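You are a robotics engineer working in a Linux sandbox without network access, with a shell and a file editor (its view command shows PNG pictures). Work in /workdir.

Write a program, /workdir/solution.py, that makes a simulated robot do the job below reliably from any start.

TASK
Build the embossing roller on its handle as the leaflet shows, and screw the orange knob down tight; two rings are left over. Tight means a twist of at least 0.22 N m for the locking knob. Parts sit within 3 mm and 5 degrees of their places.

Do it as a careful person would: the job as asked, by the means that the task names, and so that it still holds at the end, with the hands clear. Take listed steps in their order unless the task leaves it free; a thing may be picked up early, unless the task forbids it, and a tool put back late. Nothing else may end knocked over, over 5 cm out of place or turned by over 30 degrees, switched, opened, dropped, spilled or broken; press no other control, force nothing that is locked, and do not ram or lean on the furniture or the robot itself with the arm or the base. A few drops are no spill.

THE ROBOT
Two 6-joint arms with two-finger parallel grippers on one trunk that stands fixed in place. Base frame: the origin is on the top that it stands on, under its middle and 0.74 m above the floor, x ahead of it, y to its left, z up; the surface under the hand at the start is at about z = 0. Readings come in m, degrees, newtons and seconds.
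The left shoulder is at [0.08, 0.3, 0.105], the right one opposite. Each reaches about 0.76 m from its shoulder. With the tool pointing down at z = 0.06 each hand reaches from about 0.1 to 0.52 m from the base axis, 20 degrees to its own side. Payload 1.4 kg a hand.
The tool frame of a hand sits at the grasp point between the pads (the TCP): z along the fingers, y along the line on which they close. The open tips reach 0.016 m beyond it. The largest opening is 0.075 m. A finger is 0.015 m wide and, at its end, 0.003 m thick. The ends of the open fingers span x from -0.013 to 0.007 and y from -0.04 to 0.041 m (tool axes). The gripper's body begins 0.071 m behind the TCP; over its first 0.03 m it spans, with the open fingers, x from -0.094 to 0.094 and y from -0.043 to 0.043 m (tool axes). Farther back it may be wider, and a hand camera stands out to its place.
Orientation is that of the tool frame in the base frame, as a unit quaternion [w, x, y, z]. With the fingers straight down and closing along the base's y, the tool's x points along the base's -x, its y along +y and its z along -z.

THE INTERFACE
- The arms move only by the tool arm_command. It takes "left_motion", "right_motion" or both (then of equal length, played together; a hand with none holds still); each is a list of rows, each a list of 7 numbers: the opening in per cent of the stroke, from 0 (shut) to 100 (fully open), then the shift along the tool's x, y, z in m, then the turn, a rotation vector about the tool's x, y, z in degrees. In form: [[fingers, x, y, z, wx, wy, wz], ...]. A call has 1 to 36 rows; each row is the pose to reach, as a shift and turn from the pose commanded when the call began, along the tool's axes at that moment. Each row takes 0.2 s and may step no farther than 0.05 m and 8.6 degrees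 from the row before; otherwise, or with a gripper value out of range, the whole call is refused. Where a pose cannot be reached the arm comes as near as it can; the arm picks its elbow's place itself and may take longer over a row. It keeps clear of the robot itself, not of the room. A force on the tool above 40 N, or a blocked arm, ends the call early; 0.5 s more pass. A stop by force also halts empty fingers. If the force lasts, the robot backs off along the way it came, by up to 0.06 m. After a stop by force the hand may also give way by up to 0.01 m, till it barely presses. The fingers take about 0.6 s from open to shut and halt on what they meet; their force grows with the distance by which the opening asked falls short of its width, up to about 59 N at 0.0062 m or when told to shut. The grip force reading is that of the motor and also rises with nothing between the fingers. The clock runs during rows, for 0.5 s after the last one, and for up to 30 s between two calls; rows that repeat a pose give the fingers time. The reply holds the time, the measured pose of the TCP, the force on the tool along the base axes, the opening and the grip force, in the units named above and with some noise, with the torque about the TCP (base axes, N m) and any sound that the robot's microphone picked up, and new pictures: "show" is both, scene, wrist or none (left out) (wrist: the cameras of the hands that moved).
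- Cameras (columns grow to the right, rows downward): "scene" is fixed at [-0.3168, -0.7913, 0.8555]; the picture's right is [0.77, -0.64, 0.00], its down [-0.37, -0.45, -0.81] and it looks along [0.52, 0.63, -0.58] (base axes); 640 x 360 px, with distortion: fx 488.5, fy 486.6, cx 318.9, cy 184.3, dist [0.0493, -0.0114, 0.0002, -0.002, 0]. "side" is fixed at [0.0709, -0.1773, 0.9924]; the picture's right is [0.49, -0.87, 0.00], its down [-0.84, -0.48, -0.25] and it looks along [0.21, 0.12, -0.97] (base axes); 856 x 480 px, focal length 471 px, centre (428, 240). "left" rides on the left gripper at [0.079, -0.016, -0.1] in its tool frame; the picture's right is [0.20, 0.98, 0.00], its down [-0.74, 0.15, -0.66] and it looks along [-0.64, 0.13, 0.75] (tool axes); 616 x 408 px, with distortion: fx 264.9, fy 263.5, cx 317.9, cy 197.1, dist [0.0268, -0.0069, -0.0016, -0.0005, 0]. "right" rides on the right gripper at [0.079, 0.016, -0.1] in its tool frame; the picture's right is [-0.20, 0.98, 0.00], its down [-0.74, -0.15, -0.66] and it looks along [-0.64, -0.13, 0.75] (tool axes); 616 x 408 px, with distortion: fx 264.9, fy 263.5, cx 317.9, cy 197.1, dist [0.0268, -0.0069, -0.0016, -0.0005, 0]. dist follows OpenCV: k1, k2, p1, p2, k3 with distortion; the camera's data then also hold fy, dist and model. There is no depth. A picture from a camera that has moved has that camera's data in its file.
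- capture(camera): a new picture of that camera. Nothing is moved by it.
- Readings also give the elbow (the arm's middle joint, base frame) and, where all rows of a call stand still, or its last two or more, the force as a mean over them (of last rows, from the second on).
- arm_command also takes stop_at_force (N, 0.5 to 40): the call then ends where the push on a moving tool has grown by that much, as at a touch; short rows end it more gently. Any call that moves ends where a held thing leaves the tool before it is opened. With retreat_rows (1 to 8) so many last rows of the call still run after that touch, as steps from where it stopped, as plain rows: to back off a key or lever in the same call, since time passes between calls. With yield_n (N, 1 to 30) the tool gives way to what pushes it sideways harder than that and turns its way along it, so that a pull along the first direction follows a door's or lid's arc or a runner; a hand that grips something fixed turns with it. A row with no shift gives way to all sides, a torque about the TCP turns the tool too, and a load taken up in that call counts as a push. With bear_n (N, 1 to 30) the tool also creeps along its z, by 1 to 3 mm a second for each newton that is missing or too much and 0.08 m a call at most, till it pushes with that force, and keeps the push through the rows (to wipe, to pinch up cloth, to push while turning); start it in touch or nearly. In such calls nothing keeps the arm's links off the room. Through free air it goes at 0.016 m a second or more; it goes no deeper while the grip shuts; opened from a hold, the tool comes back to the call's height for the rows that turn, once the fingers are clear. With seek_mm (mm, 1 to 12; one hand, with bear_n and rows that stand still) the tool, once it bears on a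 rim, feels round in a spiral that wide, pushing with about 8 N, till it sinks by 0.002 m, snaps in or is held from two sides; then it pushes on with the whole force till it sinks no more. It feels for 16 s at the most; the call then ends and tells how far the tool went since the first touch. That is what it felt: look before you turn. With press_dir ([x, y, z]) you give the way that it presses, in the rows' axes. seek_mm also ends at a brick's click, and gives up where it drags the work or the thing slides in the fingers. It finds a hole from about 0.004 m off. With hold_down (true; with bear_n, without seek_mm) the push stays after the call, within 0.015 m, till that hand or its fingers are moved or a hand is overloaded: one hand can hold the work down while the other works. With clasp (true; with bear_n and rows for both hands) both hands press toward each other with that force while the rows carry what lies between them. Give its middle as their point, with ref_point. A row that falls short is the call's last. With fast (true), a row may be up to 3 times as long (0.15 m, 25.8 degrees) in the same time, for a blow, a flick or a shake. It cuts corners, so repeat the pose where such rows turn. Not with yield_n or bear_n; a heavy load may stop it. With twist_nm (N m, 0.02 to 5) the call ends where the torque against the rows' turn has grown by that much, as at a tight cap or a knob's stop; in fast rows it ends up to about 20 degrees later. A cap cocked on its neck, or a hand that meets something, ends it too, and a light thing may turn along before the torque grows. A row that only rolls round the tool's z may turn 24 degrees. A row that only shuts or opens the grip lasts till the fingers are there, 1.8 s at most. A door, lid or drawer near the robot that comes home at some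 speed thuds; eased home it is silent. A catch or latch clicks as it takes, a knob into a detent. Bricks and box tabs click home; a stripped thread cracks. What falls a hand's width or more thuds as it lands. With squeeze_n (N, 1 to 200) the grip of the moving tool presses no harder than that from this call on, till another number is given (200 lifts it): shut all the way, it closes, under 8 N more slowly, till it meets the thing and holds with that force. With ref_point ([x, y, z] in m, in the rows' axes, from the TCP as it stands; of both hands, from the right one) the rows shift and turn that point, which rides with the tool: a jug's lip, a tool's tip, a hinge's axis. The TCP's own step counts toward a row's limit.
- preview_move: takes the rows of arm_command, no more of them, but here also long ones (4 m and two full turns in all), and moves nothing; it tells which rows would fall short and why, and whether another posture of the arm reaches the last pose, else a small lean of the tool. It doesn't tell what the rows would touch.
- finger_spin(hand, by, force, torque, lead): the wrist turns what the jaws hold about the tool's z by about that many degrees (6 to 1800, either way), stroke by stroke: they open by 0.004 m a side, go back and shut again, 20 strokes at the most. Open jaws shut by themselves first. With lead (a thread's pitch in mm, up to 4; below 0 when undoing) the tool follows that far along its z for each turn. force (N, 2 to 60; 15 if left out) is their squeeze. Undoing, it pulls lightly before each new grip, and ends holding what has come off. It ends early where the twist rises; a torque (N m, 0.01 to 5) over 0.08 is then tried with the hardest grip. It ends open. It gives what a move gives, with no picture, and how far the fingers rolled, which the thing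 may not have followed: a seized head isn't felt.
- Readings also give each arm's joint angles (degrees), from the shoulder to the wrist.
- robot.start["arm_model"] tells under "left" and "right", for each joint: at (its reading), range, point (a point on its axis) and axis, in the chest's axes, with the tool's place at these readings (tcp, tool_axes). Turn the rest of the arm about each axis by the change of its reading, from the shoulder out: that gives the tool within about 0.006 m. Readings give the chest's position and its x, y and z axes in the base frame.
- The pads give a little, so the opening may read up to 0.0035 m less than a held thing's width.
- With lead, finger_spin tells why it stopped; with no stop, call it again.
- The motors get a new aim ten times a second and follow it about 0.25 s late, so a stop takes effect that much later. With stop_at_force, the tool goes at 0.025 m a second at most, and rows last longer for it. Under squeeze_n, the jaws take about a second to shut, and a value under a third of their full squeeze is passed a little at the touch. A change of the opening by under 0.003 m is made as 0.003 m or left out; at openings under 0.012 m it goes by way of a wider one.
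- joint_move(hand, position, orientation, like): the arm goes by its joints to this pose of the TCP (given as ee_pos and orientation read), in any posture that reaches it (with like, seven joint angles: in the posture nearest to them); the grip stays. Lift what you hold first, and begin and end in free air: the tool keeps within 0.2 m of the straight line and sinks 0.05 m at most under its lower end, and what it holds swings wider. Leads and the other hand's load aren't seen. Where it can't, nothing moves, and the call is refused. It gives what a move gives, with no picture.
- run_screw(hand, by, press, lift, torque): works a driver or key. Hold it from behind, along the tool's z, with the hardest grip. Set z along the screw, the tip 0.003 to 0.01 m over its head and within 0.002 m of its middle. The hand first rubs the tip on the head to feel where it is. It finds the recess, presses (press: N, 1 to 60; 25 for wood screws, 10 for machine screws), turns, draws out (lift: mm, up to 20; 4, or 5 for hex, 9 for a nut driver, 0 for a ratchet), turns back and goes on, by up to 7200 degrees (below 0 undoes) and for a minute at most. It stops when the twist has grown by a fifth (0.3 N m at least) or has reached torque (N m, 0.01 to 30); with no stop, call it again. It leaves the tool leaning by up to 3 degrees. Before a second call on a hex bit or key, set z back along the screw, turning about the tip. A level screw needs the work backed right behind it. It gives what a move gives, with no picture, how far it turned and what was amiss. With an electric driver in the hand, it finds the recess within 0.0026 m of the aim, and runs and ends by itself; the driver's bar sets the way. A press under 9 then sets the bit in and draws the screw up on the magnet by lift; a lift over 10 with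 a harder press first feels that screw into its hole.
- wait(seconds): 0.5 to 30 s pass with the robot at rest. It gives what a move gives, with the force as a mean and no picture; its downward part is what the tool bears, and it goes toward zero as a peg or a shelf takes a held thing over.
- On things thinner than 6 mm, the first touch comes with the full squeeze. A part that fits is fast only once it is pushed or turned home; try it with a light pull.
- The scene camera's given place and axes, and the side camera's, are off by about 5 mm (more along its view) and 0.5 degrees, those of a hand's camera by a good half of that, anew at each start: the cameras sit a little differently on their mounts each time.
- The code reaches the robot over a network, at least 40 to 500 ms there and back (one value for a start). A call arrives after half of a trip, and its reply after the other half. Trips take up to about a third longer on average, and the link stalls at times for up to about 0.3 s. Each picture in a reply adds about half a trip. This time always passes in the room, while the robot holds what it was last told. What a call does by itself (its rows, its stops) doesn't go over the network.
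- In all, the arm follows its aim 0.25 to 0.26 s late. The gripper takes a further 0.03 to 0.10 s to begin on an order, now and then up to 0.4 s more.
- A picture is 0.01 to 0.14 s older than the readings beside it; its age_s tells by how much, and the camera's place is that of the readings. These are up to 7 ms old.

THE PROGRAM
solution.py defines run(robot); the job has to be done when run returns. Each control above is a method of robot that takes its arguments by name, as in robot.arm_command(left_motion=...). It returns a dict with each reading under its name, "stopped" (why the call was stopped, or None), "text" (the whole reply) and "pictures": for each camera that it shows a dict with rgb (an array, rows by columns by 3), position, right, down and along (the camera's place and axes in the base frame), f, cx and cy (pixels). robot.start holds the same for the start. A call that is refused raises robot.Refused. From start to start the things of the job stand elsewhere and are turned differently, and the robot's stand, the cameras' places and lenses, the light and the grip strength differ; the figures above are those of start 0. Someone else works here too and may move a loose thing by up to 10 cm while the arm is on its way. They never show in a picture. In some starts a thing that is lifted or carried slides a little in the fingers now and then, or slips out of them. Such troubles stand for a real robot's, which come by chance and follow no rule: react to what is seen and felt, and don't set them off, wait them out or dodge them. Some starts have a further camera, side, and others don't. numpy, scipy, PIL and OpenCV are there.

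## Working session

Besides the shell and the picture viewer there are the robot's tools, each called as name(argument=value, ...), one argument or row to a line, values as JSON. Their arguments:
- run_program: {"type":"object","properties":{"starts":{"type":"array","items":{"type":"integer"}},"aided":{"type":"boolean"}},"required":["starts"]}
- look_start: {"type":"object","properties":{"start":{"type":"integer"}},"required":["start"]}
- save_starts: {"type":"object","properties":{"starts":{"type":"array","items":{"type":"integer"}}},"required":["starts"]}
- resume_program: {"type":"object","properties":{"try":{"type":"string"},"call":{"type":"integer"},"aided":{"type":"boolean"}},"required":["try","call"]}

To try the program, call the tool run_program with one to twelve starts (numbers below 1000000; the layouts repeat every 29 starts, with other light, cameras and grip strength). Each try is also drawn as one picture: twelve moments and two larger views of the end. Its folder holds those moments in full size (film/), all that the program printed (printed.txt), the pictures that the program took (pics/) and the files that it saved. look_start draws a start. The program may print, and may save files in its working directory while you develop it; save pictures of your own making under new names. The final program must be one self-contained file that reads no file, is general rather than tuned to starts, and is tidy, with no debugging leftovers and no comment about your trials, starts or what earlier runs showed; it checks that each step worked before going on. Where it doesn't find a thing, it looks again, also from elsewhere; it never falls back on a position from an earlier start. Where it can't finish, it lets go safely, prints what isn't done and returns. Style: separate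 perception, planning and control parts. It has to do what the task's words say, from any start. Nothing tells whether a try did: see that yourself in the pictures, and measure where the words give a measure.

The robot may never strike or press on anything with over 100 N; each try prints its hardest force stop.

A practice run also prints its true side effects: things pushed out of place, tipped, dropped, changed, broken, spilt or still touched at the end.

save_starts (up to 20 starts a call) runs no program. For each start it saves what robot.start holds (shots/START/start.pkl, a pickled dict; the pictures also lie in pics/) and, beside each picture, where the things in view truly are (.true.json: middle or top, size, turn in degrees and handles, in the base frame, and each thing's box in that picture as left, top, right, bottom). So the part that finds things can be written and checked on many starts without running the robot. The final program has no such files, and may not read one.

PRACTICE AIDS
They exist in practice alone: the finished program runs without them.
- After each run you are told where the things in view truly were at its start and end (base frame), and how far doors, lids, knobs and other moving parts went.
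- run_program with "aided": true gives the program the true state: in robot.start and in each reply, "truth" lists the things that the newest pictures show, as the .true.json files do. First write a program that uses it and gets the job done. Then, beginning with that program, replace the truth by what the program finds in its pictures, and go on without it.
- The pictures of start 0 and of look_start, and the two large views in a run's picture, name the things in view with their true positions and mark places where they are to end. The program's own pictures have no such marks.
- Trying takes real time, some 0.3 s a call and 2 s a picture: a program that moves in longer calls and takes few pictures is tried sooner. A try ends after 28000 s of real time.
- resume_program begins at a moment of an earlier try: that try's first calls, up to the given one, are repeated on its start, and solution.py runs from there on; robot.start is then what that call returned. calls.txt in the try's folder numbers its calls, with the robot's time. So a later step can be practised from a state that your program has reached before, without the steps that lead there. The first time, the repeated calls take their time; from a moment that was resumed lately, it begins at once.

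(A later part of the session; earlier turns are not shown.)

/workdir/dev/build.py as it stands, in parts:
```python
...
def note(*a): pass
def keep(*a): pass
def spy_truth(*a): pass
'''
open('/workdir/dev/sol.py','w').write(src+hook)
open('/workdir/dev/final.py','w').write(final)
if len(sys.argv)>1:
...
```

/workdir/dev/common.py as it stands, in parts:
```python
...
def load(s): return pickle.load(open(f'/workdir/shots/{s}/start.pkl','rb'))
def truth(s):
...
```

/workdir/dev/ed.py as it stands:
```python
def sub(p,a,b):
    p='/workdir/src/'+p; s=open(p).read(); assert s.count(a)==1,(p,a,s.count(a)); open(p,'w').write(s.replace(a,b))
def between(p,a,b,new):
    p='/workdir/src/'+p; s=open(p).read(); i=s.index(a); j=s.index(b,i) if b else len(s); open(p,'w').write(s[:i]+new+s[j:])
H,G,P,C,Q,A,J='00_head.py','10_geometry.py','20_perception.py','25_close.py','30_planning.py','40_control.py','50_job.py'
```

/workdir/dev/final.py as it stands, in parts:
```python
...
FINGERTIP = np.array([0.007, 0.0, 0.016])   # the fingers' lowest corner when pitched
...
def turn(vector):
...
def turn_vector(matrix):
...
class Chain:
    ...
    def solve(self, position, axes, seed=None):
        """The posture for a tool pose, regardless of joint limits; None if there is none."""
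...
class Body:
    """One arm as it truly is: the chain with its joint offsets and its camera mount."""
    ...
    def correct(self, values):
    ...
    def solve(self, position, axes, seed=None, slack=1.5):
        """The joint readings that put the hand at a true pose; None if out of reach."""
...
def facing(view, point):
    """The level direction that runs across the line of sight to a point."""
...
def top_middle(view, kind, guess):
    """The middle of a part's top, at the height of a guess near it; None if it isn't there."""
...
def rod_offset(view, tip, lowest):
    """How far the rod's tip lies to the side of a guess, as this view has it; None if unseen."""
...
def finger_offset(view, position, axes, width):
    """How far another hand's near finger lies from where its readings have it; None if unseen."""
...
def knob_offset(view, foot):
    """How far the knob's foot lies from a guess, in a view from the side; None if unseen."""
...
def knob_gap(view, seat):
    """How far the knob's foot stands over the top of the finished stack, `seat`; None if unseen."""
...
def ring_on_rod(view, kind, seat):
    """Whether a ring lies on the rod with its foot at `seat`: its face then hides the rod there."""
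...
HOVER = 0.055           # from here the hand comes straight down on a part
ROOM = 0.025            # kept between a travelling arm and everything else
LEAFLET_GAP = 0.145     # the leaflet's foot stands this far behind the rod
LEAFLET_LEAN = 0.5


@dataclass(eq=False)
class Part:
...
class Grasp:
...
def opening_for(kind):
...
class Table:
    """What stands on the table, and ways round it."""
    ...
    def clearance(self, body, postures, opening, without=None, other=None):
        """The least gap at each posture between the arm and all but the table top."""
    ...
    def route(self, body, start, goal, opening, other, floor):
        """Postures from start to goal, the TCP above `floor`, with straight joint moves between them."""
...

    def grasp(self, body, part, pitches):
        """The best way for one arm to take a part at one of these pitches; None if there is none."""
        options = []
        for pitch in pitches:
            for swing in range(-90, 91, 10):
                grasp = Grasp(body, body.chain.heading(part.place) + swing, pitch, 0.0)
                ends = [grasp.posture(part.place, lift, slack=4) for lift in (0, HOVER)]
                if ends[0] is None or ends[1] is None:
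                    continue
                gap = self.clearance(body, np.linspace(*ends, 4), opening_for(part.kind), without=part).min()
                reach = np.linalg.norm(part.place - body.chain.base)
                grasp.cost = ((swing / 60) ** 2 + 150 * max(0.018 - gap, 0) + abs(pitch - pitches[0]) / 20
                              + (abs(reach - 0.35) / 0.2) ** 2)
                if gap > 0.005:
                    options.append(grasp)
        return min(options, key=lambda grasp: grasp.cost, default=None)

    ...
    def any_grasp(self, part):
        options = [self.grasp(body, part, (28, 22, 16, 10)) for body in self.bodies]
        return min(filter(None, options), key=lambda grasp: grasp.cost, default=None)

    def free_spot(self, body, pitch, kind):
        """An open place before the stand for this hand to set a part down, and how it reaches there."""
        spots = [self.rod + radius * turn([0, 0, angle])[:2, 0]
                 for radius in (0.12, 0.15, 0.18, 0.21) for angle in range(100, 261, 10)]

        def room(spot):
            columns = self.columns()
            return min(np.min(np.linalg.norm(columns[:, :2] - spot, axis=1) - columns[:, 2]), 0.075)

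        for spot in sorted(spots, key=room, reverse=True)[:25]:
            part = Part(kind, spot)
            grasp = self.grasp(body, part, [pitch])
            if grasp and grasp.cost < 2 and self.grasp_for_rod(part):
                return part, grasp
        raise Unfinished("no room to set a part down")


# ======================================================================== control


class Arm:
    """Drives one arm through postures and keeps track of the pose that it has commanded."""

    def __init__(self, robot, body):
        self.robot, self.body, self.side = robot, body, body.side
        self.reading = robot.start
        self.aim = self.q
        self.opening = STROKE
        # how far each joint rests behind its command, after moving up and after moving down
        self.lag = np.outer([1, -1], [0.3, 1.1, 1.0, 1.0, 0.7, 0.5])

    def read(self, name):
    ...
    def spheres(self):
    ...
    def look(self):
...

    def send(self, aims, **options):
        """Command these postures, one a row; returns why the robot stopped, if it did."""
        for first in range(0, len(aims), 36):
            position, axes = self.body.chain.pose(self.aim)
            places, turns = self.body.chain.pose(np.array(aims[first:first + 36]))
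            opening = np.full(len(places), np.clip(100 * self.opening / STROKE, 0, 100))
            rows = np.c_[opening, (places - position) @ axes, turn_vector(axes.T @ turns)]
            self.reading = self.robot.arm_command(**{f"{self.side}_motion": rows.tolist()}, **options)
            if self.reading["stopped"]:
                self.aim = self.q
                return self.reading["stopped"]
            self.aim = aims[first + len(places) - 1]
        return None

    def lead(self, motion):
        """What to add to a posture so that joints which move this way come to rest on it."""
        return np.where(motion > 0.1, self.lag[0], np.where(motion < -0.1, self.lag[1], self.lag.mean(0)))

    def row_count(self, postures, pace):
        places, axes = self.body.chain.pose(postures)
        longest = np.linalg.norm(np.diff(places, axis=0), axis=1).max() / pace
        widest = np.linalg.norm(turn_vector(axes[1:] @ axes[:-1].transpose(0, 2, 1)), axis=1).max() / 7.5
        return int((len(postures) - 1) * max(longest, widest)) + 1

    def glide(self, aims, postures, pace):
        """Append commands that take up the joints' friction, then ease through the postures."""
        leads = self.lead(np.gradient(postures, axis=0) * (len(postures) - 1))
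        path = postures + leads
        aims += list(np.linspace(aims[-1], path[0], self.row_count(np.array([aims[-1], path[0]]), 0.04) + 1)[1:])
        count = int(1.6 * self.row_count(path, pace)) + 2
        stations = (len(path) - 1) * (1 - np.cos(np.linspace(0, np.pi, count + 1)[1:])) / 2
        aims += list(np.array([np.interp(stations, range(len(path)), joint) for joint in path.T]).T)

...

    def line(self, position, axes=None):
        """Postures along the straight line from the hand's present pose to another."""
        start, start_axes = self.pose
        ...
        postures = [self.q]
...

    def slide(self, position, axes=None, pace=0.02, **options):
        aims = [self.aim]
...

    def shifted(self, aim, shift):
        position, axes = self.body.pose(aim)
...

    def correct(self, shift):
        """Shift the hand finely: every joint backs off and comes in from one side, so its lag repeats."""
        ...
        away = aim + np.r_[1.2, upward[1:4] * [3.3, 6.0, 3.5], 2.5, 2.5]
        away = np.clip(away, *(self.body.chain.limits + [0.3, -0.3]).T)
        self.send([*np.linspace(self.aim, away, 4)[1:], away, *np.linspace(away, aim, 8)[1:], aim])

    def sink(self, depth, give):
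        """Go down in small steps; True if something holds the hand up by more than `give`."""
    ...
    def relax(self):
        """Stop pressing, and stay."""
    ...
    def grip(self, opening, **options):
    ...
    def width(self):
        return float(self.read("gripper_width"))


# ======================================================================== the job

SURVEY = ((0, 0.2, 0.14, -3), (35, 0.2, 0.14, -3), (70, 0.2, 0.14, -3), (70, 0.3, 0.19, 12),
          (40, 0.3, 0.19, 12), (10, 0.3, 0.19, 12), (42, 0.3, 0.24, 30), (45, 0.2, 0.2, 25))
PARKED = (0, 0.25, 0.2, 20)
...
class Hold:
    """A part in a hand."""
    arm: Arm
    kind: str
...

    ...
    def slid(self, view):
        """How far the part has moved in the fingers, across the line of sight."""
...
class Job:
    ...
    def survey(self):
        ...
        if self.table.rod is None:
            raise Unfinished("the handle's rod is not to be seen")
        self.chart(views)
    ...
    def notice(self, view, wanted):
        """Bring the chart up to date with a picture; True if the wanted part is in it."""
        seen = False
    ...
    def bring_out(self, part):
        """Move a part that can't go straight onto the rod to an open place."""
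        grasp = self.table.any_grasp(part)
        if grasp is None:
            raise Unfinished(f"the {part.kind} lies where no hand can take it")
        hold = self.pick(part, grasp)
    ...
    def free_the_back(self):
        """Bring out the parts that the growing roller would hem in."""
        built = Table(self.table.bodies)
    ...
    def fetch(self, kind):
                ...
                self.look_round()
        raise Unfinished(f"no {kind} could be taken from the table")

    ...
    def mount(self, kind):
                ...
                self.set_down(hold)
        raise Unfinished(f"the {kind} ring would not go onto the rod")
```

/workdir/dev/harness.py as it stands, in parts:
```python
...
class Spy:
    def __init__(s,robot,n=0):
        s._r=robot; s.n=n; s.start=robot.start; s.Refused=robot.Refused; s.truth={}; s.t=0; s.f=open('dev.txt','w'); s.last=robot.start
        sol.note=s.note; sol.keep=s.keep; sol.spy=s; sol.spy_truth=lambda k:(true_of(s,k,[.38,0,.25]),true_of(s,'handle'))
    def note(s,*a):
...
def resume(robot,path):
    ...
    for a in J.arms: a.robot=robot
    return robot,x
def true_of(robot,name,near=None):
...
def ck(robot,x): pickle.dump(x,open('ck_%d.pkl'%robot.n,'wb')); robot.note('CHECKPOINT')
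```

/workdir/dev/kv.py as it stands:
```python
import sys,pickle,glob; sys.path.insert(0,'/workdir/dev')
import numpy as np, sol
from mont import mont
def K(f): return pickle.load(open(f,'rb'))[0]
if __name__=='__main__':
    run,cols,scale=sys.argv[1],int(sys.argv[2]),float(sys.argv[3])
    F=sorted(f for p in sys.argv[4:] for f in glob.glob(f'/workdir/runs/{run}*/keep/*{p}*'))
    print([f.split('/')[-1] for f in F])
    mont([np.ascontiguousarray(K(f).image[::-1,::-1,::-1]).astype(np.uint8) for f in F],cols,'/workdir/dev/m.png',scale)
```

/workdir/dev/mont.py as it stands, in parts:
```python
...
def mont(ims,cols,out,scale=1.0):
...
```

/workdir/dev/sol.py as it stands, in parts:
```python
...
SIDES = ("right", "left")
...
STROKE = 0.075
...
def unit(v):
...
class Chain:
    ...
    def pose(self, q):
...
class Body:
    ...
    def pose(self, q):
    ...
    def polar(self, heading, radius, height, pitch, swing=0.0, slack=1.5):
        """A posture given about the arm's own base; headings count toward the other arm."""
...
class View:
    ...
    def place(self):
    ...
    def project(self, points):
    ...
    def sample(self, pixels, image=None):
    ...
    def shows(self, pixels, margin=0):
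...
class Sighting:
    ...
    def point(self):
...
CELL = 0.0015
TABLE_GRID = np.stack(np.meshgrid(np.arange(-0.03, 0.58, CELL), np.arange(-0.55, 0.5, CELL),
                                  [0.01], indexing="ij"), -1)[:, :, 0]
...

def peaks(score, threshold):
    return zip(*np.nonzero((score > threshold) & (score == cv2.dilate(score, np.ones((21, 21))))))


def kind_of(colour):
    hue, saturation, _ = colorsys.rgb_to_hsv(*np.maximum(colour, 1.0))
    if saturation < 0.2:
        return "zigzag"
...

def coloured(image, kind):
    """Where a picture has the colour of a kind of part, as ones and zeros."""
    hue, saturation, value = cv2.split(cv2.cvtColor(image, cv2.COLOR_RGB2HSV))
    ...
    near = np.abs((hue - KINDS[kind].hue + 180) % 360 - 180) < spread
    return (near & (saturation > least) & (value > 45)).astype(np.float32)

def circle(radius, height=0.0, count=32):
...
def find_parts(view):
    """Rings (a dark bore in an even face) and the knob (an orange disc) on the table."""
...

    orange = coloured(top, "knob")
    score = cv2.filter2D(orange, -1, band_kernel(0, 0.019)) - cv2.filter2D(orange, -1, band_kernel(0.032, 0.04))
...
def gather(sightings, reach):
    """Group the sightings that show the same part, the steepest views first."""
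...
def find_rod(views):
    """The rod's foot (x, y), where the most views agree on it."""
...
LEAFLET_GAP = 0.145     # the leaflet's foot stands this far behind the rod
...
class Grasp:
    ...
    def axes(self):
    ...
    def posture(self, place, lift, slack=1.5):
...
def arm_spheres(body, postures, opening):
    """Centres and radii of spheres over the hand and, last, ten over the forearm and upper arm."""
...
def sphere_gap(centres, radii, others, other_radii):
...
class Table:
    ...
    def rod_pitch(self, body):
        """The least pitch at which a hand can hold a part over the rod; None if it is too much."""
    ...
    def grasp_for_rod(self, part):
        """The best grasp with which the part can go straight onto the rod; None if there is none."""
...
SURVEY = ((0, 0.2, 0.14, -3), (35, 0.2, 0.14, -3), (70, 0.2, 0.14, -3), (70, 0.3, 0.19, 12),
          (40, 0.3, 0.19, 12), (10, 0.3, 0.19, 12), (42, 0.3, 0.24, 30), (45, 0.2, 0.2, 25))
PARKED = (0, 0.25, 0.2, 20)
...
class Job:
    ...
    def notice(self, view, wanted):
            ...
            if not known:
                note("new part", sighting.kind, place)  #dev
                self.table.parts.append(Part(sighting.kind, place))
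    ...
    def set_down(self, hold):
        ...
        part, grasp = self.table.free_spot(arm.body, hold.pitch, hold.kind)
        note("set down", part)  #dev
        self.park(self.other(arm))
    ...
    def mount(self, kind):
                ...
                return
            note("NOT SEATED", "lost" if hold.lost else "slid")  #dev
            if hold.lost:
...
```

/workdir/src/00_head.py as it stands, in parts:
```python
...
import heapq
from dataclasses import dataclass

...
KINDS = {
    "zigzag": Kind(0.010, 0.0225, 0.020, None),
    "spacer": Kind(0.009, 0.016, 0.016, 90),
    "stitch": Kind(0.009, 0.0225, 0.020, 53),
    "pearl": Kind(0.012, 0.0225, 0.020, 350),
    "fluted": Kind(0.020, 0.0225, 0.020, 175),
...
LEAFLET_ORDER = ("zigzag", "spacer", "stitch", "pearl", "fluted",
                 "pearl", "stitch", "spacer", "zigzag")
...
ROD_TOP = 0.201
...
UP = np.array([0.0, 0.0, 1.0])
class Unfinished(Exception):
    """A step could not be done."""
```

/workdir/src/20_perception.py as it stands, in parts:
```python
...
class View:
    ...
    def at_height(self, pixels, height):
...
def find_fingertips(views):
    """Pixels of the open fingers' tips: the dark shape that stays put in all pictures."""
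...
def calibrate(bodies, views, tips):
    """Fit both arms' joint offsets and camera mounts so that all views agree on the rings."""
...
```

```bash
cd /workdir && sed -n '/^\[49[2-9]/p' runs/014_start12/dev.txt | cut -c1-200 | head; grep -h "joints allow" -m1 -r runs/014_start12/printed.txt runs/014_start12/calls.txt | head -2; cd dev; cat > t8.py <<'E'
from kv import *
from sol import *
J=pickle.load(open(sorted(glob.glob('/workdir/runs/014_start12/ck_*'),key=lambda f:int(f.split('_')[-1][:-4]))[-1],'rb'))
print(J.arms[0].reading['text'][-900:])
R,Lf=J.table.bodies; p=[p for p in J.table.parts if p.kind=='zigzag'][0]; g=J.table.grasp_for_rod(p)
for pk in (PARKED,(-30,.22,.2,15),(-40,.22,.2,15)):
    q=Lf.polar(*pk); o=arm_spheres(Lf,q,STROKE); print(pk,q.round(),Lf.pose(q)[0])
    for lift in (0,.055,.12,.2): print(lift,sphere_gap(*arm_spheres(R,g.posture(p.place,lift),.065),*o))
E
python3 t8.py
```

```text
[494 t797] slide right err [1.9769 0.8299 0.6128] F [0.9 1.8 2. ]
[495 t798] MOUNTED spacer ([([0.385, -0.11, 0.172], 0, 68.0)], [([0.385, -0.11, 0.103], 0, -90.0)])
[495 t798] CHECKPOINT
[495 t798] pick zigzag [0.3244 0.2345] right 0 33 1.766
[496 t803] move left err [ 0.1882 -0.415  -0.2587] [ 0.22 -0.01  0.08 -0.1   0.27  0.27]
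[497 t808]    reply: arm_command None ['right hand out of reach, approached as far as the arm can: row 23 (row 23: the arm would meet the other arm; short by 0.022 m and 0.0 degrees)']
[497 t808] move right err [ -7.4491 -34.5357  38.5554] [ -0.86 -12.21  13.8    0.4    0.    -0.25]
[498 t809] seen True [0.2708 2.9694]
[499 t810]    reply: arm_command None ['right hand out of reach, approached as far as the arm can: row 1 (row 1: the arm would meet the other arm; short by 0.036 m and 7.0 degrees)']
[499 t810] slide right err [ -7.7181 -37.6052  63.5585] F [ 0.3 -0.5 -0.3]
time: 798.1
left_ee_pos: [0.3122, 0.0085, 0.2031]
left_orientation: [0.249, 0.487, 0.827, -0.128]
left_ft_force: [-0.3, 1.0, -2.1]
left_mean force: [-0.99, 1.54, -0.91]
left_moment: [0.01, 0.04, 0.04]
left_gripper_width: 0.0749
left_grasp_force: 0.1
left_joint angles: [48.2, 6.5, 0.0, 83.0, 58.3, 84.9, -11.3]
left_elbow: [0.0931, 0.2628, 0.3671]
right_ee_pos: [0.3242, -0.1528, 0.1943]
right_orientation: [0.223, -0.229, 0.946, 0.057]
right_ft_force: [2.0, 1.3, 1.6]
right_mean force: [1.47, 1.49, 1.62]
right_moment: [0.01, -0.03, -0.02]
right_gripper_width: 0.0515
right_grasp_force: 0.1
right_joint angles: [29.2, -6.6, 0.0, 96.3, 63.7, 90.6, 1.7]
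right_elbow: [0.0511, -0.3051, 0.3669]
right joints allow a turn about the tool's z of: [120.0, -120.0]
chest position: [0.0002, 0.0, 0.105]
chest axes: [[1.0, 0.0, 0.0], [0.0, 1.0, 0.0], [0.0, 0.0, 1.0]]
(0, 0.25, 0.2, 20) [  2. -12.  98.  71.  91.  -1.] [0.31019998 0.3        0.19999996]
0 [0.00251666]
0.055 [-0.01476852]Traceback (most recent call last):
  File "/workdir/dev/t8.py", line 8, in <module>
    for lift in (0,.055,.12,.2): print(lift,sphere_gap(*arm_spheres(R,g.posture(p.place,lift),.065),*o))
                                                        ~~~~~~~~~~~^^^^^^^^^^^^^^^^^^^^^^^^^^^^^^^^
  File "/workdir/dev/sol.py", line 601, in arm_spheres
    position, axes, joints, _ = body.chain.frames(np.atleast_2d(postures) + body.offsets)
                                                  ~~~~~~~~~~~~~~~~~~~~~~~~^~~~~~~~~~~~~~
TypeError: unsupported operand type(s) for +: 'NoneType' and 'float'
```

```bash
cd /workdir/dev && python3 - <<'E'
from ed import *
between(P,'def peaks','def kind_of','''def peaks(score, threshold):
    """The cells where a score is highest within 15 mm."""
    cells = np.argwhere((score > threshold) & (score == cv2.dilate(score, np.ones((21, 21)))))
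    return [tuple(cell) for i, cell in enumerate(cells) if np.all(np.abs(cells[:i] - cell).max(1) > 10)]


''')
sub(P,'''def coloured(image, kind):
    """Where a picture has the colour of a kind of part, as ones and zeros."""''','''def coloured(image, kind, margin=0.0):
    """Where a picture has the colour of a kind of part, with a margin of saturation, as ones and zeros."""''')
sub(P,'(saturation > least) &','(saturation > least + margin) &')
sub(P,'orange = coloured(top, "knob")','orange = coloured(top, "knob", 0.17)')
E
python3 build.py; cat > an4.py <<'E'
from kv import *
from sol import *
np.set_printoptions(linewidth=200,suppress=True,precision=1)
for f in sorted(glob.glob('/workdir/runs/0*/keep/*survey*')):
    try: V,T=pickle.load(open(f,'rb')); rod=find_rod(V)
    except Exception as e: continue
    G=gather([s for v in V for s in find_parts(v) if s.point[0]<rod[0]+LEAFLET_GAP],0.02)
    print(f[14:26],len(G),[(g[0].kind[:4],len(g),g[0].point[:2]*1e3,round(g[0].steepness,2)) for g in G if g[0].kind=='knob' or len(g)<4])
E
python3 an4.py
```

```text
010_start0/k 12 [('knob', 6, array([302.6,   4.9]), np.float64(0.81))]
012_start0/k 12 [('knob', 6, array([303.2,   4.4]), np.float64(0.81))]
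014_start1/k 12 [('knob', 7, array([ 355.1, -340.3]), np.float64(0.88))]
014_start12/ 12 [('knob', 10, array([ 280.3, -108.8]), np.float64(0.81))]
014_start2/k 12 [('knob', 9, array([184.2,  47.2]), np.float64(0.94)), ('zigz', 1, array([139.8, 236.9]), np.float64(0.47))]
014_start8/k 12 [('knob', 6, array([ 283.2, -312.6]), np.float64(0.91))]
```

```bash
cd /workdir/dev && cat > t9.py <<'E'
from kv import *
from sol import *
from common import truth
import copy
V=K(glob.glob('/workdir/runs/014_start1/keep/*survey*')[0])
def cover(poses):
    best=np.zeros(TABLE_GRID.shape[:2]); cnt=best.copy()
    for side in SIDES:
        vs=[v for v in V if v.body.side==side]; free=(np.percentile([v.image.max(-1) for v in vs],70,axis=0)>80).astype(np.float32)
        v=copy.copy(vs[0])
        for p in poses:
            v.q=v.body.polar(*p)
            if v.q is None: print('unreachable',p); continue
            v.place(); px=v.project(TABLE_GRID); st=-unit(TABLE_GRID-v.position)[...,2]
            ok=(v.shows(px)&(v.sample(px,free)>.5)&(((TABLE_GRID-v.position)@v.axes[:,2])>0)).astype(np.uint8)
            ok=cv2.erode(ok,np.ones((19,19))); best=np.maximum(best,st*ok); cnt+=(st*ok>.45)
    return best,cnt
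P=[t['centre'][:2] for s in range(29) for t in truth(s) if 'ring' in t['name'] or 'knob' in t['name']]
ims=[]
EX=((-35,0.22,0.16,0),(-30,0.32,0.19,15),(95,0.22,0.16,0),(88,0.4,0.2,28),(20,0.42,0.2,30))
for poses in (SURVEY,SURVEY+EX):
    b,c=cover(poses); im=cv2.applyColorMap(np.uint8(np.clip(c,0,6)*42),cv2.COLORMAP_VIRIDIS)
    for x,y in P: cv2.circle(im,(int((y+.55)/CELL),int((x+.03)/CELL)),2,(0,0,255),-1)
    ims.append(im[::-1,::-1].copy())
mont(ims,2,'m.png')
E
python3 t9.py
```

```text
(no output)
```

View /workdir/dev/m.png

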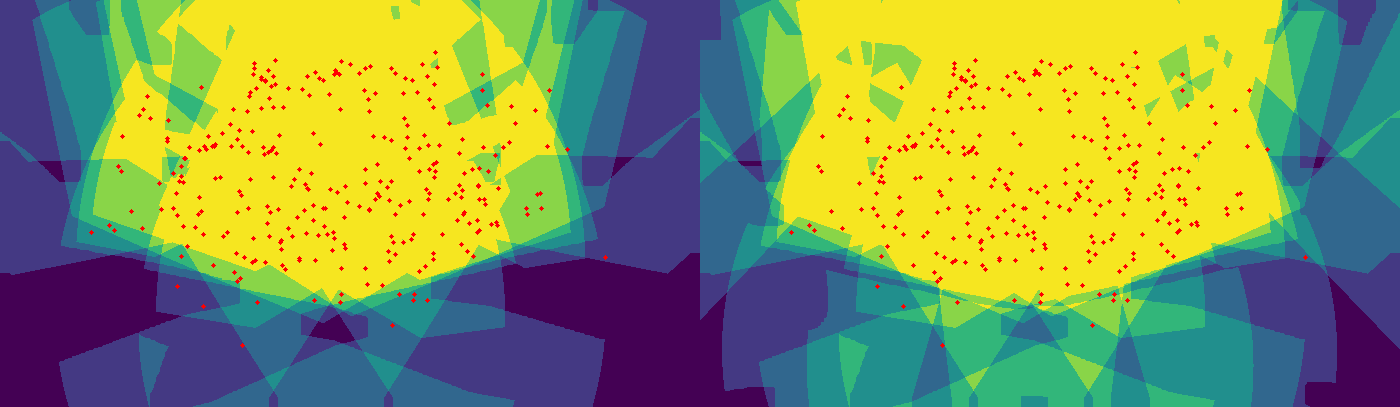

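```bash
cd /workdir/dev && python3 - <<'E'
from ed import *
# ---- planning
sub(Q,'''LEAFLET_LEAN = 0.5
''','''LEAFLET_LEAN = 0.5
PARKED = (-25, 0.23, 0.2, 16)   # heading, radius, height and pitch about the arm's base
''')
sub(Q,'''    def grasp(self, body, part, pitches):
        """The best way for one arm to take a part at one of these pitches; None if there is none."""
        options = []
''','''    def grasp(self, body, part, pitches, least_gap=0.005):
        """The best way for one arm to take a part at one of these pitches; None if there is none."""
        other = next(other for other in self.bodies if other is not body)
        centres, radii = arm_spheres(other, other.polar(*PARKED), STROKE)
        options = []
''')
sub(Q,'''                gap = self.clearance(body, np.linspace(*ends, 4), opening_for(part.kind), without=part).min()
''','''                gap = self.clearance(body, np.linspace(*ends, 4), opening_for(part.kind), part, (centres, radii + 0.02)).min()
''')
sub(Q,'if gap > 0.005:','if gap > least_gap:')
sub(Q,'options = [self.grasp(body, part, (28, 22, 16, 10)) for body in self.bodies]','options = [self.grasp(body, part, (28, 22, 16, 10), 0.0) for body in self.bodies]')
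sub(Q,'''        raise Unfinished("no room to set a part down")
''','''        raise Unfinished("no room to set a part down")

    def sweep(self, body, middle, height, pitch):
        """Postures, 2.5 degrees apart and clockwise, that turn a hand about the rod as far as it can go."""
        heading = body.chain.heading(middle)
        halves = []
        for sign in (1, -1):
            halves.append([])
            for swing in np.arange(0, 60, 2.5):
                grasp = Grasp(body, heading + sign * swing, pitch, 0.0)
                if grasp.posture(middle, height + 0.006, slack=3) is None:
                    break
                halves[-1].append(grasp.posture(middle, height, slack=0))
        if min(map(len, halves)) < 6:
            raise Unfinished(f"the {body.side} hand can't turn about the rod")
        return np.array(halves[0][::-1] + halves[1][1:]), len(halves[0]) - 1
''')
# ---- control
between(A,'    def send(','    def lead(','''    def send(self, aims, **options):
        """Command these postures, one a row; returns why the arm didn't get there, if it didn't."""
        aims = np.clip(aims, *(self.body.chain.limits + [0.2, -0.2]).T)
        aims = np.concatenate([np.linspace(a, b, self.row_count(np.array([a, b]), 0.045) + 1)[1:]
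                               for a, b in zip([self.aim, *aims], aims)])
        for first in range(0, len(aims), 36):
            position, axes = self.body.chain.pose(self.aim)
            places, turns = self.body.chain.pose(aims[first:first + 36])
            opening = np.full(len(places), np.clip(100 * self.opening / STROKE, 0, 100))
            rows = np.c_[opening, (places - position) @ axes, turn_vector(axes.T @ turns)]
            self.reading = self.robot.arm_command(**{f"{self.side}_motion": rows.tolist()}, **options)
            if self.reading["stopped"]:
                self.aim = self.q
                return self.reading["stopped"]
            if "out of reach" in self.reading["text"]:
                self.take_up_aim()
                return "out of reach"
            self.aim = aims[first + len(places) - 1]
        return None

    def take_up_aim(self):
        """Make the present pose the commanded one."""
        self.aim = self.q
        with suppress(self.robot.Refused):
            self.reading = self.robot.joint_move(
                hand=self.side, position=self.read("ee_pos").tolist(),
                orientation=self.read("orientation").tolist(), like=self.read("joint angles").tolist())

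''')
sub(H,'from dataclasses','from contextlib import suppress\nfrom dataclasses')
between(A,'    def glide(','    def line(','''    def glide(self, postures, pace):
        """Commands that take up the joints' friction, then ease through the postures."""
        path = postures + self.lead(np.gradient(postures, axis=0) * (len(postures) - 1))
        count = int(1.6 * self.row_count(path, pace)) + 2
        stations = (len(path) - 1) * (1 - np.cos(np.linspace(0, np.pi, count + 1))) / 2
        return list(np.array([np.interp(stations, range(len(path)), joint) for joint in path.T]).T)

    def follow(self, postures, pace=0.02, **options):
        aims = self.glide(postures, pace)
        return self.send(aims + aims[-1:], **options)

    def move(self, route):
        """Go through postures by straight joint moves, and learn the friction from the last one."""
        stops = [self.q, *route]
        aims = [aim for start, end in zip(stops, stops[1:]) for aim in self.glide(np.linspace(start, end, 13), 0.04)]
        stopped = self.send(aims + aims[-1:])
        if not stopped:
            motion = stops[-1] - stops[-2]
            self.lag += 0.4 * (self.aim - self.q - self.lag) * [motion > 3, motion < -3]
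        note("move", self.side, "err", (self.pose[0] - self.body.pose(route[-1])[0]) * 1e3, (self.q - route[-1]).round(2))  #dev
        return stopped

''')
between(A,'    def slide(','    def shifted(','''    def slide(self, position, axes=None, pace=0.02):
        self.follow(self.line(position, axes), pace)
        note("slide", self.side, "err", (self.pose[0] - position) * 1e3, "F", self.read("ft_force"))  #dev

''')
sub(A,'''        away = np.clip(away, *(self.body.chain.limits + [0.3, -0.3]).T)
''','')
sub(A,'''        self.opening = STROKE
''','''        self.opening = STROKE
        self.floor = 0.0    # the height at which this hand has found the table
''')
sub(A,'''        return float(self.read("gripper_width"))
''','''        return float(self.read("gripper_width"))

    @property
    def twist(self):
        """The torque against a clockwise turn about the vertical, with about 0.08 N m of friction in it."""
        return float(self.read("moment")[2])
''')
E
cat > ../src/50_job.py <<'E'
# ======================================================================== the job

SURVEY = ((0, 0.2, 0.14, -3), (35, 0.2, 0.14, -3), (70, 0.2, 0.14, -3), (70, 0.3, 0.19, 12),
          (40, 0.3, 0.19, 12), (10, 0.3, 0.19, 12), (42, 0.3, 0.24, 30), (45, 0.2, 0.2, 25))
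WIDER_SURVEY = ((95, 0.22, 0.16, 0), (88, 0.4, 0.2, 28), (20, 0.42, 0.2, 30), (-30, 0.32, 0.19, 15), (-35, 0.22, 0.16, 0))
GAP = 0.012             # between a part and the rod's tip while they are lined up
KNOB_SEATED = 0.0123    # the knob's gap is wider than this only while it stands on the rod's tip
KNOB_DOWN = 0.0035      # and narrower than this once it bears on the rings
TIGHT = 0.55            # N m as read, for a true twist of about twice the least that is asked


@dataclass
class Hold:
    """A part in a hand."""
    arm: Arm
    kind: str
    pitch: float
    width: float
    top: np.ndarray     # the middle of the part's top, in tool axes

    def foot(self):
        position, axes = self.arm.pose
        return position + axes @ self.top - KINDS[self.kind].height * UP

    @property
    def lost(self):
        return self.arm.width < self.width - 0.012

    def sound(self, view):
        """Whether the part still sits in the fingers as it was taken."""
        position, axes = self.arm.pose
        expected = position + axes @ self.top
        seen = None if self.lost else top_middle(view, self.kind, expected)
        note("slid", seen is not None and np.linalg.norm(np.cross(seen - expected, unit(expected - view.position))) * 1e3, self.arm.width)  #dev
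        return seen is not None and np.linalg.norm(np.cross(seen - expected, unit(expected - view.position))) < 0.0018


class Job:
    def __init__(self, robot):
        self.arms = [Arm(robot, Body(robot.start, side)) for side in SIDES]
        self.table = Table([arm.body for arm in self.arms])
        self.hold = None

    def arm_of(self, body):
        return next(arm for arm in self.arms if arm.body is body)

    def other(self, arm):
        return next(other for other in self.arms if other is not arm)

    # ------------------------------------------------------------ getting about

    def travel(self, arm, goal):
        if goal is None:
            raise Unfinished(f"the {arm.side} hand can't reach that far")
        for _ in range(3):
            if not arm.move(self.table.route(arm.body, arm.q, goal, max(arm.opening, 0.045), self.other(arm).spheres(), 0.07)):
                return
        raise Unfinished(f"the {arm.side} arm is held up on its way")

    def park(self, arm):
        goal = arm.body.polar(*PARKED)
        if np.abs(arm.q - goal).max() > 5:
            self.travel(arm, goal)

    def rise(self, arm, height=HOVER):
        arm.slide(arm.pose[0] + height * UP)

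    def withdraw(self, arm):
        position, axes = arm.pose
        arm.slide(position - 0.07 * unit(axes[:, 2] * [1, 1, 0]) + 0.01 * UP)

    # ------------------------------------------------------------------ looking

    def survey(self):
        """Look the table over with both hands: it calibrates the arms and charts the rod and the parts."""
        views = []
        for arm in self.arms:
            for pose in SURVEY:
                arm.move([arm.body.polar(*pose)])
                views.append(arm.look())
            arm.move([arm.body.polar(*PARKED)])
        tips = {arm.side: find_fingertips([view for view in views if view.body is arm.body]) for arm in self.arms}
        calibrate(self.table.bodies, views, tips)
        keep("survey", views)  #dev
        self.table.rod = find_rod(views)
        if self.table.rod is None:
            raise Unfinished("the handle's rod is not to be seen")
        self.chart(views)

    def sightings(self, view):
        return [s for s in find_parts(view) if s.point[0] < self.table.rod[0] + LEAFLET_GAP]

    def chart(self, views):
        groups = gather([s for view in views for s in self.sightings(view)], 0.02)
        self.table.parts = [Part(group[0].kind, group[0].point[:2]) for group in groups]
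        note("parts", [(p.kind, p.place.round(3).tolist()) for p in self.table.parts])  #dev

    def look_round(self):
        views = []
        for arm in self.arms:
            self.park(self.other(arm))
            for pose in SURVEY + WIDER_SURVEY:
                goal = arm.body.polar(*pose)
                if goal is not None and self.table.clearance(arm.body, goal, STROKE, other=self.other(arm).spheres()) > ROOM:
                    arm.opening = STROKE
                    self.travel(arm, goal)
                    views.append(arm.look())
        keep("round", views)  #dev
        self.chart(views)

    def notice(self, view, wanted, floor):
        """Bring the chart up to date with a picture; True if the wanted part is in it."""
        seen = False
        for sighting in self.sightings(view):
            if sighting.steepness < 0.4:
                continue
            place = view.at_height(sighting.pixel, floor + KINDS[sighting.kind].height)[:2]
            known = [part for part in self.table.parts
                     if part.kind == sighting.kind and np.linalg.norm(part.place - place) < 0.03]
            if not known:
                note("new part", sighting.kind, place)  #dev
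                self.table.parts.append(Part(sighting.kind, place))
            elif wanted in known:
                wanted.place, seen = place, True
        return seen

    # ------------------------------------------------------- taking and setting

    def approach(self, arm, part, grasp):
        """Bring the open hand over a part; False if the part is gone or the grasp no longer fits."""
        self.park(self.other(arm))
        arm.opening = opening_for(part.kind)
        self.travel(arm, grasp.posture(part.place, HOVER))
        planned, view = part.place, arm.look()
        keep("hover_" + part.kind, view)  #dev
        if not self.notice(view, part, arm.floor):
            note("NOT SEEN")  #dev
            self.table.parts.remove(part)
            return False
        ends = [grasp.posture(part.place, lift) for lift in (0, HOVER)]
        note("seen", (part.place - planned) * 1e3)  #dev
        return (np.linalg.norm(part.place - planned) < 0.015 and ends[0] is not None and ends[1] is not None
                and self.table.clearance(arm.body, np.linspace(*ends, 4), arm.opening, part).min() > -0.006)

    def between_fingers(self, arm, kind, place):
        """The middle of a part's top while the fingertips rest on the table; None if it isn't there."""
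        view = arm.look()
        keep("low_" + kind, view)  #dev
        position, axes = arm.pose
        level = (position + axes @ FINGERTIP)[2] + KINDS[kind].height
        seen = [s.view.at_height(s.pixel, level) for s in find_parts(view) if s.kind == kind]
        guess = min([point for point in seen if np.linalg.norm(point[:2] - place) < 0.02],
                    key=lambda point: np.linalg.norm(point[:2] - place), default=np.r_[place, level])
        return top_middle(view, kind, guess)

    def straddle(self, arm, part, grasp):
        """Set the open fingers down on the table on both sides of a part; False if that fails."""
        aim = part.place
        for _ in range(4):
            arm.slide(grasp.position(aim, arm.floor + 0.03), grasp.axes)
            arm.slide(grasp.position(aim, arm.floor + 0.005), grasp.axes)
            arm.sink(0.02, 0.003)
            arm.relax()
            position, axes = arm.pose
            height = (position + axes @ FINGERTIP)[2]
            arm.floor = np.clip((arm.floor + height) / 2, -0.006, 0.006)
            top = self.between_fingers(arm, part.kind, part.place)
            if top is None:
                note("NOT BETWEEN FINGERS")  #dev
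                return False
            part.place = top[:2]
            miss = grasp.position(part.place)[:2] - position[:2]
            note("touch z", height * 1e3, "miss", miss @ turn([0, 0, grasp.heading])[:2, :2] * 1e3)  #dev
            if np.all(np.abs(miss @ turn([0, 0, grasp.heading])[:2, :2]) < [0.003, 0.005]):
                return True
            aim = aim + 0.9 * miss
            self.rise(arm, 0.015)
        return False

    def pick(self, part, grasp):
        """Take a part from the table; False if it has to be looked for or planned anew."""
        arm, kind = self.arm_of(grasp.body), part.kind
        note("pick", kind, part.place, arm.side, grasp.heading - arm.body.chain.heading(part.place), grasp.pitch, grasp.cost)  #dev
        if not self.approach(arm, part, grasp):
            return False
        if self.straddle(arm, part, grasp):
            width = arm.grip(0, squeeze_n=40)
            position, axes = arm.pose
            middle = (position + axes @ FINGERTIP)[:2]
            ahead = turn([0, 0, grasp.heading])[:2, 0]
            top = self.between_fingers(arm, kind, middle + ahead * (ahead @ (part.place - middle)))
            note("width", width, "ahead", top is not None and (top[:2] - middle) @ ahead * 1e3)  #dev
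            if top is not None and abs(width - 2 * KINDS[kind].radius + 0.001) < 0.004:
                position, axes = arm.pose
                self.hold = Hold(arm, kind, grasp.pitch, width, axes.T @ (top - position))
                self.table.parts.remove(part)
            else:
                arm.grip(opening_for(kind))
        self.rise(arm)
        return self.hold is not None

    def set_down(self):
        """Put the held part in an open place; if it has fallen, find out where it lies."""
        hold, arm = self.hold, self.hold.arm
        if not hold.lost:
            part, grasp = self.table.free_spot(arm.body, hold.pitch, hold.kind)
            note("set down", part)  #dev
            self.park(self.other(arm))
            self.travel(arm, grasp.posture(part.place, HOVER))
        if hold.lost:
            note("LOST", hold.kind)  #dev
            self.hold = None
            self.look_round()
            return
        arm.slide(grasp.position(part.place, arm.floor + 0.016), grasp.axes)
        arm.sink(0.03, 0.003)
        arm.relax()
        arm.grip(opening_for(hold.kind))
        self.hold = None
        self.table.parts.append(part)
        self.rise(arm)

    def bring_out(self, part, grasp):
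        """Move a part that can't go straight onto the rod to an open place."""
        if grasp is None:
            raise Unfinished(f"the {part.kind} lies where no hand can take it")
        if self.pick(part, grasp):
            self.set_down()

    def free_the_back(self):
        """Bring out the parts that the growing roller would hem in."""
        built = Table(self.table.bodies)
        built.rod, built.stack = self.table.rod, LEAFLET_ORDER
        for _ in range(8):
            built.parts = self.table.parts
            near = [part for part in built.parts if part.kind != "rope" and np.linalg.norm(part.place - built.rod) < 0.13]
            hemmed = [part for part in near if (grasp := built.grasp_for_rod(part)) is None or grasp.cost > 2.5]
            options = [(part, grasp) for part in hemmed if (grasp := self.table.any_grasp(part))]
            if not options:
                return
            self.bring_out(*min(options, key=lambda option: option[1].cost))

    def fetch(self, kind):
        """Take a part of this kind in a grasp that can bring it onto the rod."""
        for _ in range(10):
            parts = [part for part in self.table.parts if part.kind == kind]
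            if not parts:
                self.look_round()
                continue
            direct = [(grasp.cost, part, grasp, self.pick) for part in parts if (grasp := self.table.grasp_for_rod(part))]
            relayed = [(grasp.cost + 2, part, grasp, self.bring_out) for part in parts if (grasp := self.table.any_grasp(part))]
            if not direct + relayed:
                raise Unfinished(f"the {kind} lies where no hand can take it")
            _, part, grasp, take = min(direct + relayed, key=lambda option: option[0])
            take(part, grasp)
            if self.hold:
                return
        raise Unfinished(f"no {kind} could be taken from the table")

    # ------------------------------------------------------------- onto the rod

    def over_rod(self):
        """Bring the held part over the rod and the other hand's camera to its side; False if it has slid."""
        arm, helper, rod = self.hold.arm, self.other(self.hold.arm), self.table.rod
        grasp = Grasp(arm.body, arm.body.chain.heading(rod), self.hold.pitch, 0.0)
        self.travel(arm, grasp.posture(rod, ROD_TOP + 0.025))
        view = arm.look()
        keep("high_" + self.hold.kind, (view, self.hold.top))  #dev
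        if not self.hold.sound(view):
            return False
        watch = Grasp(helper.body, grasp.heading + np.sign(arm.body.chain.base[1]) * 90, 30, 0.0)
        helper.opening = STROKE
        self.travel(helper, watch.posture(rod - 0.14 * turn([0, 0, watch.heading])[:2, 0], 0.18))
        arm.slide(grasp.position(rod, ROD_TOP + GAP + 0.003), grasp.axes, pace=0.01)
        arm.correct(np.zeros(3))
        return True

    def misalignment(self):
        """The shift that brings the held part's bore over the rod's tip; None if the part has slid."""
        hold, arm, tip = self.hold, self.hold.arm, np.r_[self.table.rod, ROD_TOP]
        own, side = arm.look(), self.other(arm).look()
        keep("own_" + hold.kind, (own, side, hold.top, hold.width, tip, self.table.stack_top))  #dev
        if not hold.sound(own):
            return None
        foot = hold.foot()
        rod_seen = [rod_offset(view, tip, self.table.stack_top + 0.003) for view in (own, side)]
        part_seen = knob_offset(side, foot) if hold.kind == "knob" else finger_offset(side, *arm.pose, hold.width)
        across = [facing(view, tip) for view in (own, side)]
        misses = [(tip - foot) @ direction for direction in across]
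        if rod_seen[0] is not None:
            misses[0] += rod_seen[0] @ across[0]
        if rod_seen[1] is not None and part_seen is not None:
            misses[1] += (rod_seen[1] - part_seen) @ across[1]
        shift = np.linalg.solve([*across, UP], [*misses, ROD_TOP + GAP - foot[2]])
        note("shift", shift * 1e3, "true", spy_truth(hold.kind))  #dev
        return shift

    def lower(self):
        """Lower the held part over the rod's tip; True if it has gone on."""
        arm = self.hold.arm
        arm.send(np.linspace(arm.aim, arm.shifted(arm.aim, -UP * (self.hold.foot()[2] - ROD_TOP - 0.005)), 4)[1:])
        if self.hold.kind != "knob":
            return not arm.sink(self.hold.foot()[2] - ROD_TOP + 0.012, 0.006)
        arm.sink(self.hold.foot()[2] - ROD_TOP + 0.018, 0.006)
        view = self.other(arm).look()
        keep("gap", view)  #dev
        gap = knob_gap(view, np.r_[self.table.rod, self.table.stack_top])
        note("knob gap", gap, spy_truth("knob"))  #dev
        return gap is not None and gap < KNOB_SEATED

    def seat(self):
        """Centre the held part on the rod and lower it; False if it has slid or won't go on."""
        if not self.over_rod():
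            return False
        arm = self.hold.arm
        ahead = turn([0, 0, arm.body.chain.heading(self.table.rod)])[:, 0]
        first = 0.0 if self.hold.kind == "knob" else -0.001     # rings sit a little farther out than they look
        for trial in first + np.array([0, -0.0025, 0.0025, -0.005, 0.005]):
            for _ in range(6):
                shift = self.misalignment()
                if shift is None:
                    return False
                shift += trial * ahead
                if np.linalg.norm(shift[:2]) < 0.0012 and abs(shift[2]) < 0.004:
                    break
                arm.correct(0.85 * shift)
            start = arm.aim
            if self.lower():
                return True
            note("BLOCKED", self.hold.foot())  #dev
            arm.send(np.linspace(arm.aim, start, 5)[1:])
            arm.correct(np.zeros(3))
        return False

    def put_back(self):
        note("NOT SEATED", "lost" if self.hold.lost else "slid")  #dev
        self.rise(self.hold.arm, 0.012)
        self.set_down()

    def slip_on(self):
        """Carry the seated ring down the rod and let it go."""
        hold, arm = self.hold, self.hold.arm
        drop = hold.foot()[2] - max(self.table.stack_top + 0.003, ROD_TOP - 0.07)
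        if drop > 0:
            arm.send([arm.shifted(arm.aim, -UP * depth) for depth in np.linspace(0, drop, int(drop / 0.004) + 2)[1:]])
        arm.grip(opening_for(hold.kind))
        self.hold = None
        self.withdraw(arm)

    def is_mounted(self, arm, kind):
        rod, heading = self.table.rod, arm.body.chain.heading(self.table.rod)
        goal = Grasp(arm.body, heading, 30, 0.0).posture(rod - 0.07 * turn([0, 0, heading])[:2, 0],
                                                         max(self.table.stack_top, 0.13) + 0.01)
        if np.linalg.norm(arm.body.pose(goal)[0] - arm.pose[0]) > 0.02:
            self.park(self.other(arm))
            self.travel(arm, goal)
        view = arm.look()
        keep("after_" + kind, view)  #dev
        return ring_on_rod(view, kind, np.r_[rod, self.table.stack_top])

    def mount(self, kind):
        for _ in range(6):
            self.fetch(kind)
            hold = self.hold
            seated = self.seat()
            if seated:
                self.slip_on()
            else:
                self.put_back()
            if self.is_mounted(hold.arm, kind):
                self.table.stack.append(kind)
                note("MOUNTED", kind, spy_truth(kind))  #dev
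                return
            if seated:
                self.look_round()
        raise Unfinished(f"the {kind} ring would not go onto the rod")

    # ----------------------------------------------------------------- the knob

    def tighten(self, arm, postures):
        """Turn the knob on in small steps with the hardest grip; True once the twist is there."""
        arm.grip(0, squeeze_n=200)
        firm = 0
        for before, posture in zip(postures, postures[1:]):
            arm.send([posture + arm.lead(10 * (posture - before))] * 3)
            firm += arm.twist > 0.7 * TIGHT
            note("tighten", arm.twist)  #dev
            if arm.twist > TIGHT or firm > 5:
                return True
        return False

    def screw_down(self):
        """Turn the seated knob in strokes about the rod until it is tight."""
        hold, arm = self.hold, self.hold.arm
        self.park(self.other(arm))
        position, axes = arm.pose
        tip = position + axes @ FINGERTIP
        middle = (tip[:2] + hold.foot()[:2]) / 2
        turning, start = self.table.sweep(arm.body, middle, tip[2] - 0.004, hold.pitch)
        returning = np.array([arm.shifted(posture, 0.003 * UP) for posture in turning[::-1]])
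        note("sweep", len(turning), start)  #dev
        arm.follow(turning[start:])
        self.hold, snug, at = None, False, 0
        for _ in range(int(9 * 360 / (2.5 * (len(turning) - 1)))):
            arm.grip(opening_for("knob"))
            at = min(np.linalg.norm(returning - arm.q, axis=1).argmin(), len(returning) - 2)
            arm.follow(returning[at:])
            if snug and self.tighten(arm, turning):
                break
            if not snug:
                if abs(arm.grip(0, squeeze_n=40) - hold.width) > 0.004:
                    raise Unfinished("the knob is not on the rod any more")
                snug = bool(arm.follow(turning, twist_nm=0.2)) or arm.twist > 0.22
            else:
                snug = False
            note("stroke", snug, arm.twist, arm.width)  #dev
        else:
            raise Unfinished("the knob turns without getting tight")
        arm.relax()
        arm.grip(opening_for("knob"))
        self.withdraw(arm)
        view = arm.look()
        keep("gap", view)  #dev
        gap = knob_gap(view, np.r_[self.table.rod, self.table.stack_top])
        note("final gap", gap, spy_truth("knob"))  #dev
        if gap is None or gap > KNOB_DOWN:
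            raise Unfinished("the knob is tight, but it is not seen to be down on the rings")

    def lock(self):
        for _ in range(6):
            self.fetch("knob")
            if self.seat():
                self.screw_down()
                return
            self.put_back()
        raise Unfinished("the knob would not go onto the rod")

    # ------------------------------------------------------------------- in all

    def build(self):
        self.survey()
        ck()  #dev
        self.free_the_back()
        for kind in LEAFLET_ORDER:
            self.mount(kind)
            ck()  #dev
        self.lock()

    def stand_clear(self):
        """Put down what is held, and take the open hands away."""
        if self.hold and not self.hold.lost:
            self.put_back()
        for arm in self.arms:
            arm.grip(STROKE if arm.opening else 0.06)
            if self.table.rod is not None:
                self.park(arm)


def run(robot):
    job = Job(robot)
    spy.job = job  #dev
    try:
        job.build()
        print("The roller is built and its knob is tight.")
    except (Unfinished, robot.Refused) as reason:
        note("UNFINISHED", traceback.format_exc())  #dev
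        left = [*LEAFLET_ORDER[len(job.table.stack):], "knob"]
        print(f"Stopped: {reason}. Not done: {', '.join(left)}.")
    with suppress(Unfinished, robot.Refused):
        job.stand_clear()
E
python3 - <<'E'
import re
p='/workdir/dev/build.py'; s=open(p).read()
s=s.replace("def spy_truth(*a): pass\n","def spy_truth(*a): pass\ndef ck(): pass\nimport traceback\n"); open(p,'w').write(s)
p='/workdir/dev/harness.py'; s=open(p).read()
s=s.replace("sol.spy=s;","sol.spy=s; sol.ck=lambda:ck(s,s.job);").replace("s.last=robot.start\n","s.last=robot.start; s.job=None\n",1).replace("    return robot,x","    robot.job=J\n    return robot,x"); open(p,'w').write(s)
E
cat > full.py <<'E'
def run(robot):
    robot=Spy(robot)
    try: sol.run(robot)
    except Exception: robot.note('CRASH',traceback.format_exc())
    robot.note('END')
E
python3 build.py full.py; python3 -c "import sol"; python3 t6.py 2>&1 | cut -c1-200
```

```text
0 [28, 30] 3.8s
1 [28, 30] 3.7s
2 [28, 28] NONE zigzag[0.151 0.234] 4.1s
3 [28, 30] 3.7s
4 [28, 30] 3.4s
5 [28, 30] 3.5s
6 [28, 28] 4.1s
7 [28, 28] 4.1s
8 [28, 30] fluted[ 0.472 -0.005] r sw10 p28 gap9; 3.7s
9 [28, 30] knob[ 0.392 -0.111] r sw90 p33 gap13; 3.2s
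10 [28, 30] 3.5s
11 [28, 30] fluted[0.463 0.02 ] r sw20 p28 gap7; 4.0s
12 [28, None] zigzag[0.33  0.228] r sw0 p33 gap34; 2.4s
13 [28, 30] 3.5s
14 [28, 30] 3.9s
15 [28, 30] 3.9s
16 [28, 30] 4.2s
17 [28, 28] 4.2s
18 [28, 30] fluted[ 0.468 -0.009] r sw10 p28 gap5; 4.1s
19 [28, None] 2.0s
20 [28, 30] spacer[ 0.44  -0.064] r sw80 p33 gap12; 4.0s
21 [28, 30] NONE fluted[0.46  0.015] 3.5s
22 [28, 30] 3.7s
23 [28, 28] 4.5s
24 [28, 30] knob[ 0.468 -0.002] r sw10 p28 gap9; 3.8s
25 [28, 30] 4.4s
26 [28, 30] 3.9s
27 [28, 28] 3.9s
28 [28, 30] 3.4s
```

```bash
cd /workdir/dev && cat > t10.py <<'E'
import sys,time,pickle; sys.path.insert(0,'/workdir/dev')
from common import *
import sol; from sol import *
np.set_printoptions(linewidth=220,suppress=True,precision=3)
def table(s):
    st=load(s); B=[Body(st,sd) for sd in SIDES]; T=Table(B)
    T.rod=np.array((.335,.04) if s in (2,6,7,17,23,27) else (.385,-.11) if s in (12,19) else (.335,-.06) if s in (9,28) else (.385,-.01))
    T.parts=[Part('knob' if 'knob' in t['name'] else t['name'].split()[0],np.array(t['centre'][:2])) for t in truth(s) if 'ring' in t['name'] or 'knob' in t['name']]
    return T
d=lambda g,p: g and (g.body.side[0],round(g.heading-g.body.chain.heading(p.place)),g.pitch,round(g.cost,1))
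if __name__=='__main__':
  for s in (2,27,3,21,12,9,0):
    T=table(s); print(s,len(T.parts),[(b.side,len(T.sweep(b,T.rod,.192,T.rod_pitch(b))[0])*2.5) for b in T.bodies if T.rod_pitch(b)])
    for p in T.parts:
        g=T.grasp_for_rod(p)
        if p.kind!='rope' and (g is None or g.cost>1.3): print('  ',p,d(g,p),d(T.any_grasp(p),p))
E
python3 t10.py
```

```text
2 12 [('right', 82.5), ('left', 112.5)]
   Part(kind='zigzag', place=array([0.151, 0.234])) None ('l', -50, 16, np.float64(5.1))
27 12 [('right', 82.5), ('left', 112.5)]
3 12 [('right', 82.5), ('left', 82.5)]
21 12 [('right', 82.5), ('left', 82.5)]
   Part(kind='fluted', place=array([0.46 , 0.015])) None ('l', 20, 16, np.float64(1.3))
12 11 [('right', 112.5)]
   Part(kind='stitch', place=array([ 0.327, -0.049])) ('r', -50, 38, np.float64(1.4)) ('l', 0, 28, np.float64(0.2))
   Part(kind='zigzag', place=array([0.33 , 0.228])) ('r', 0, 33, np.float64(1.7)) ('l', 0, 28, np.float64(0.1))
9 11 [('right', 112.5), ('left', 82.5)]
   Part(kind='knob', place=array([ 0.392, -0.111])) ('r', 90, 33, np.float64(3.2)) ('r', -30, 10, np.float64(1.5))
0 12 [('right', 82.5), ('left', 82.5)]
```

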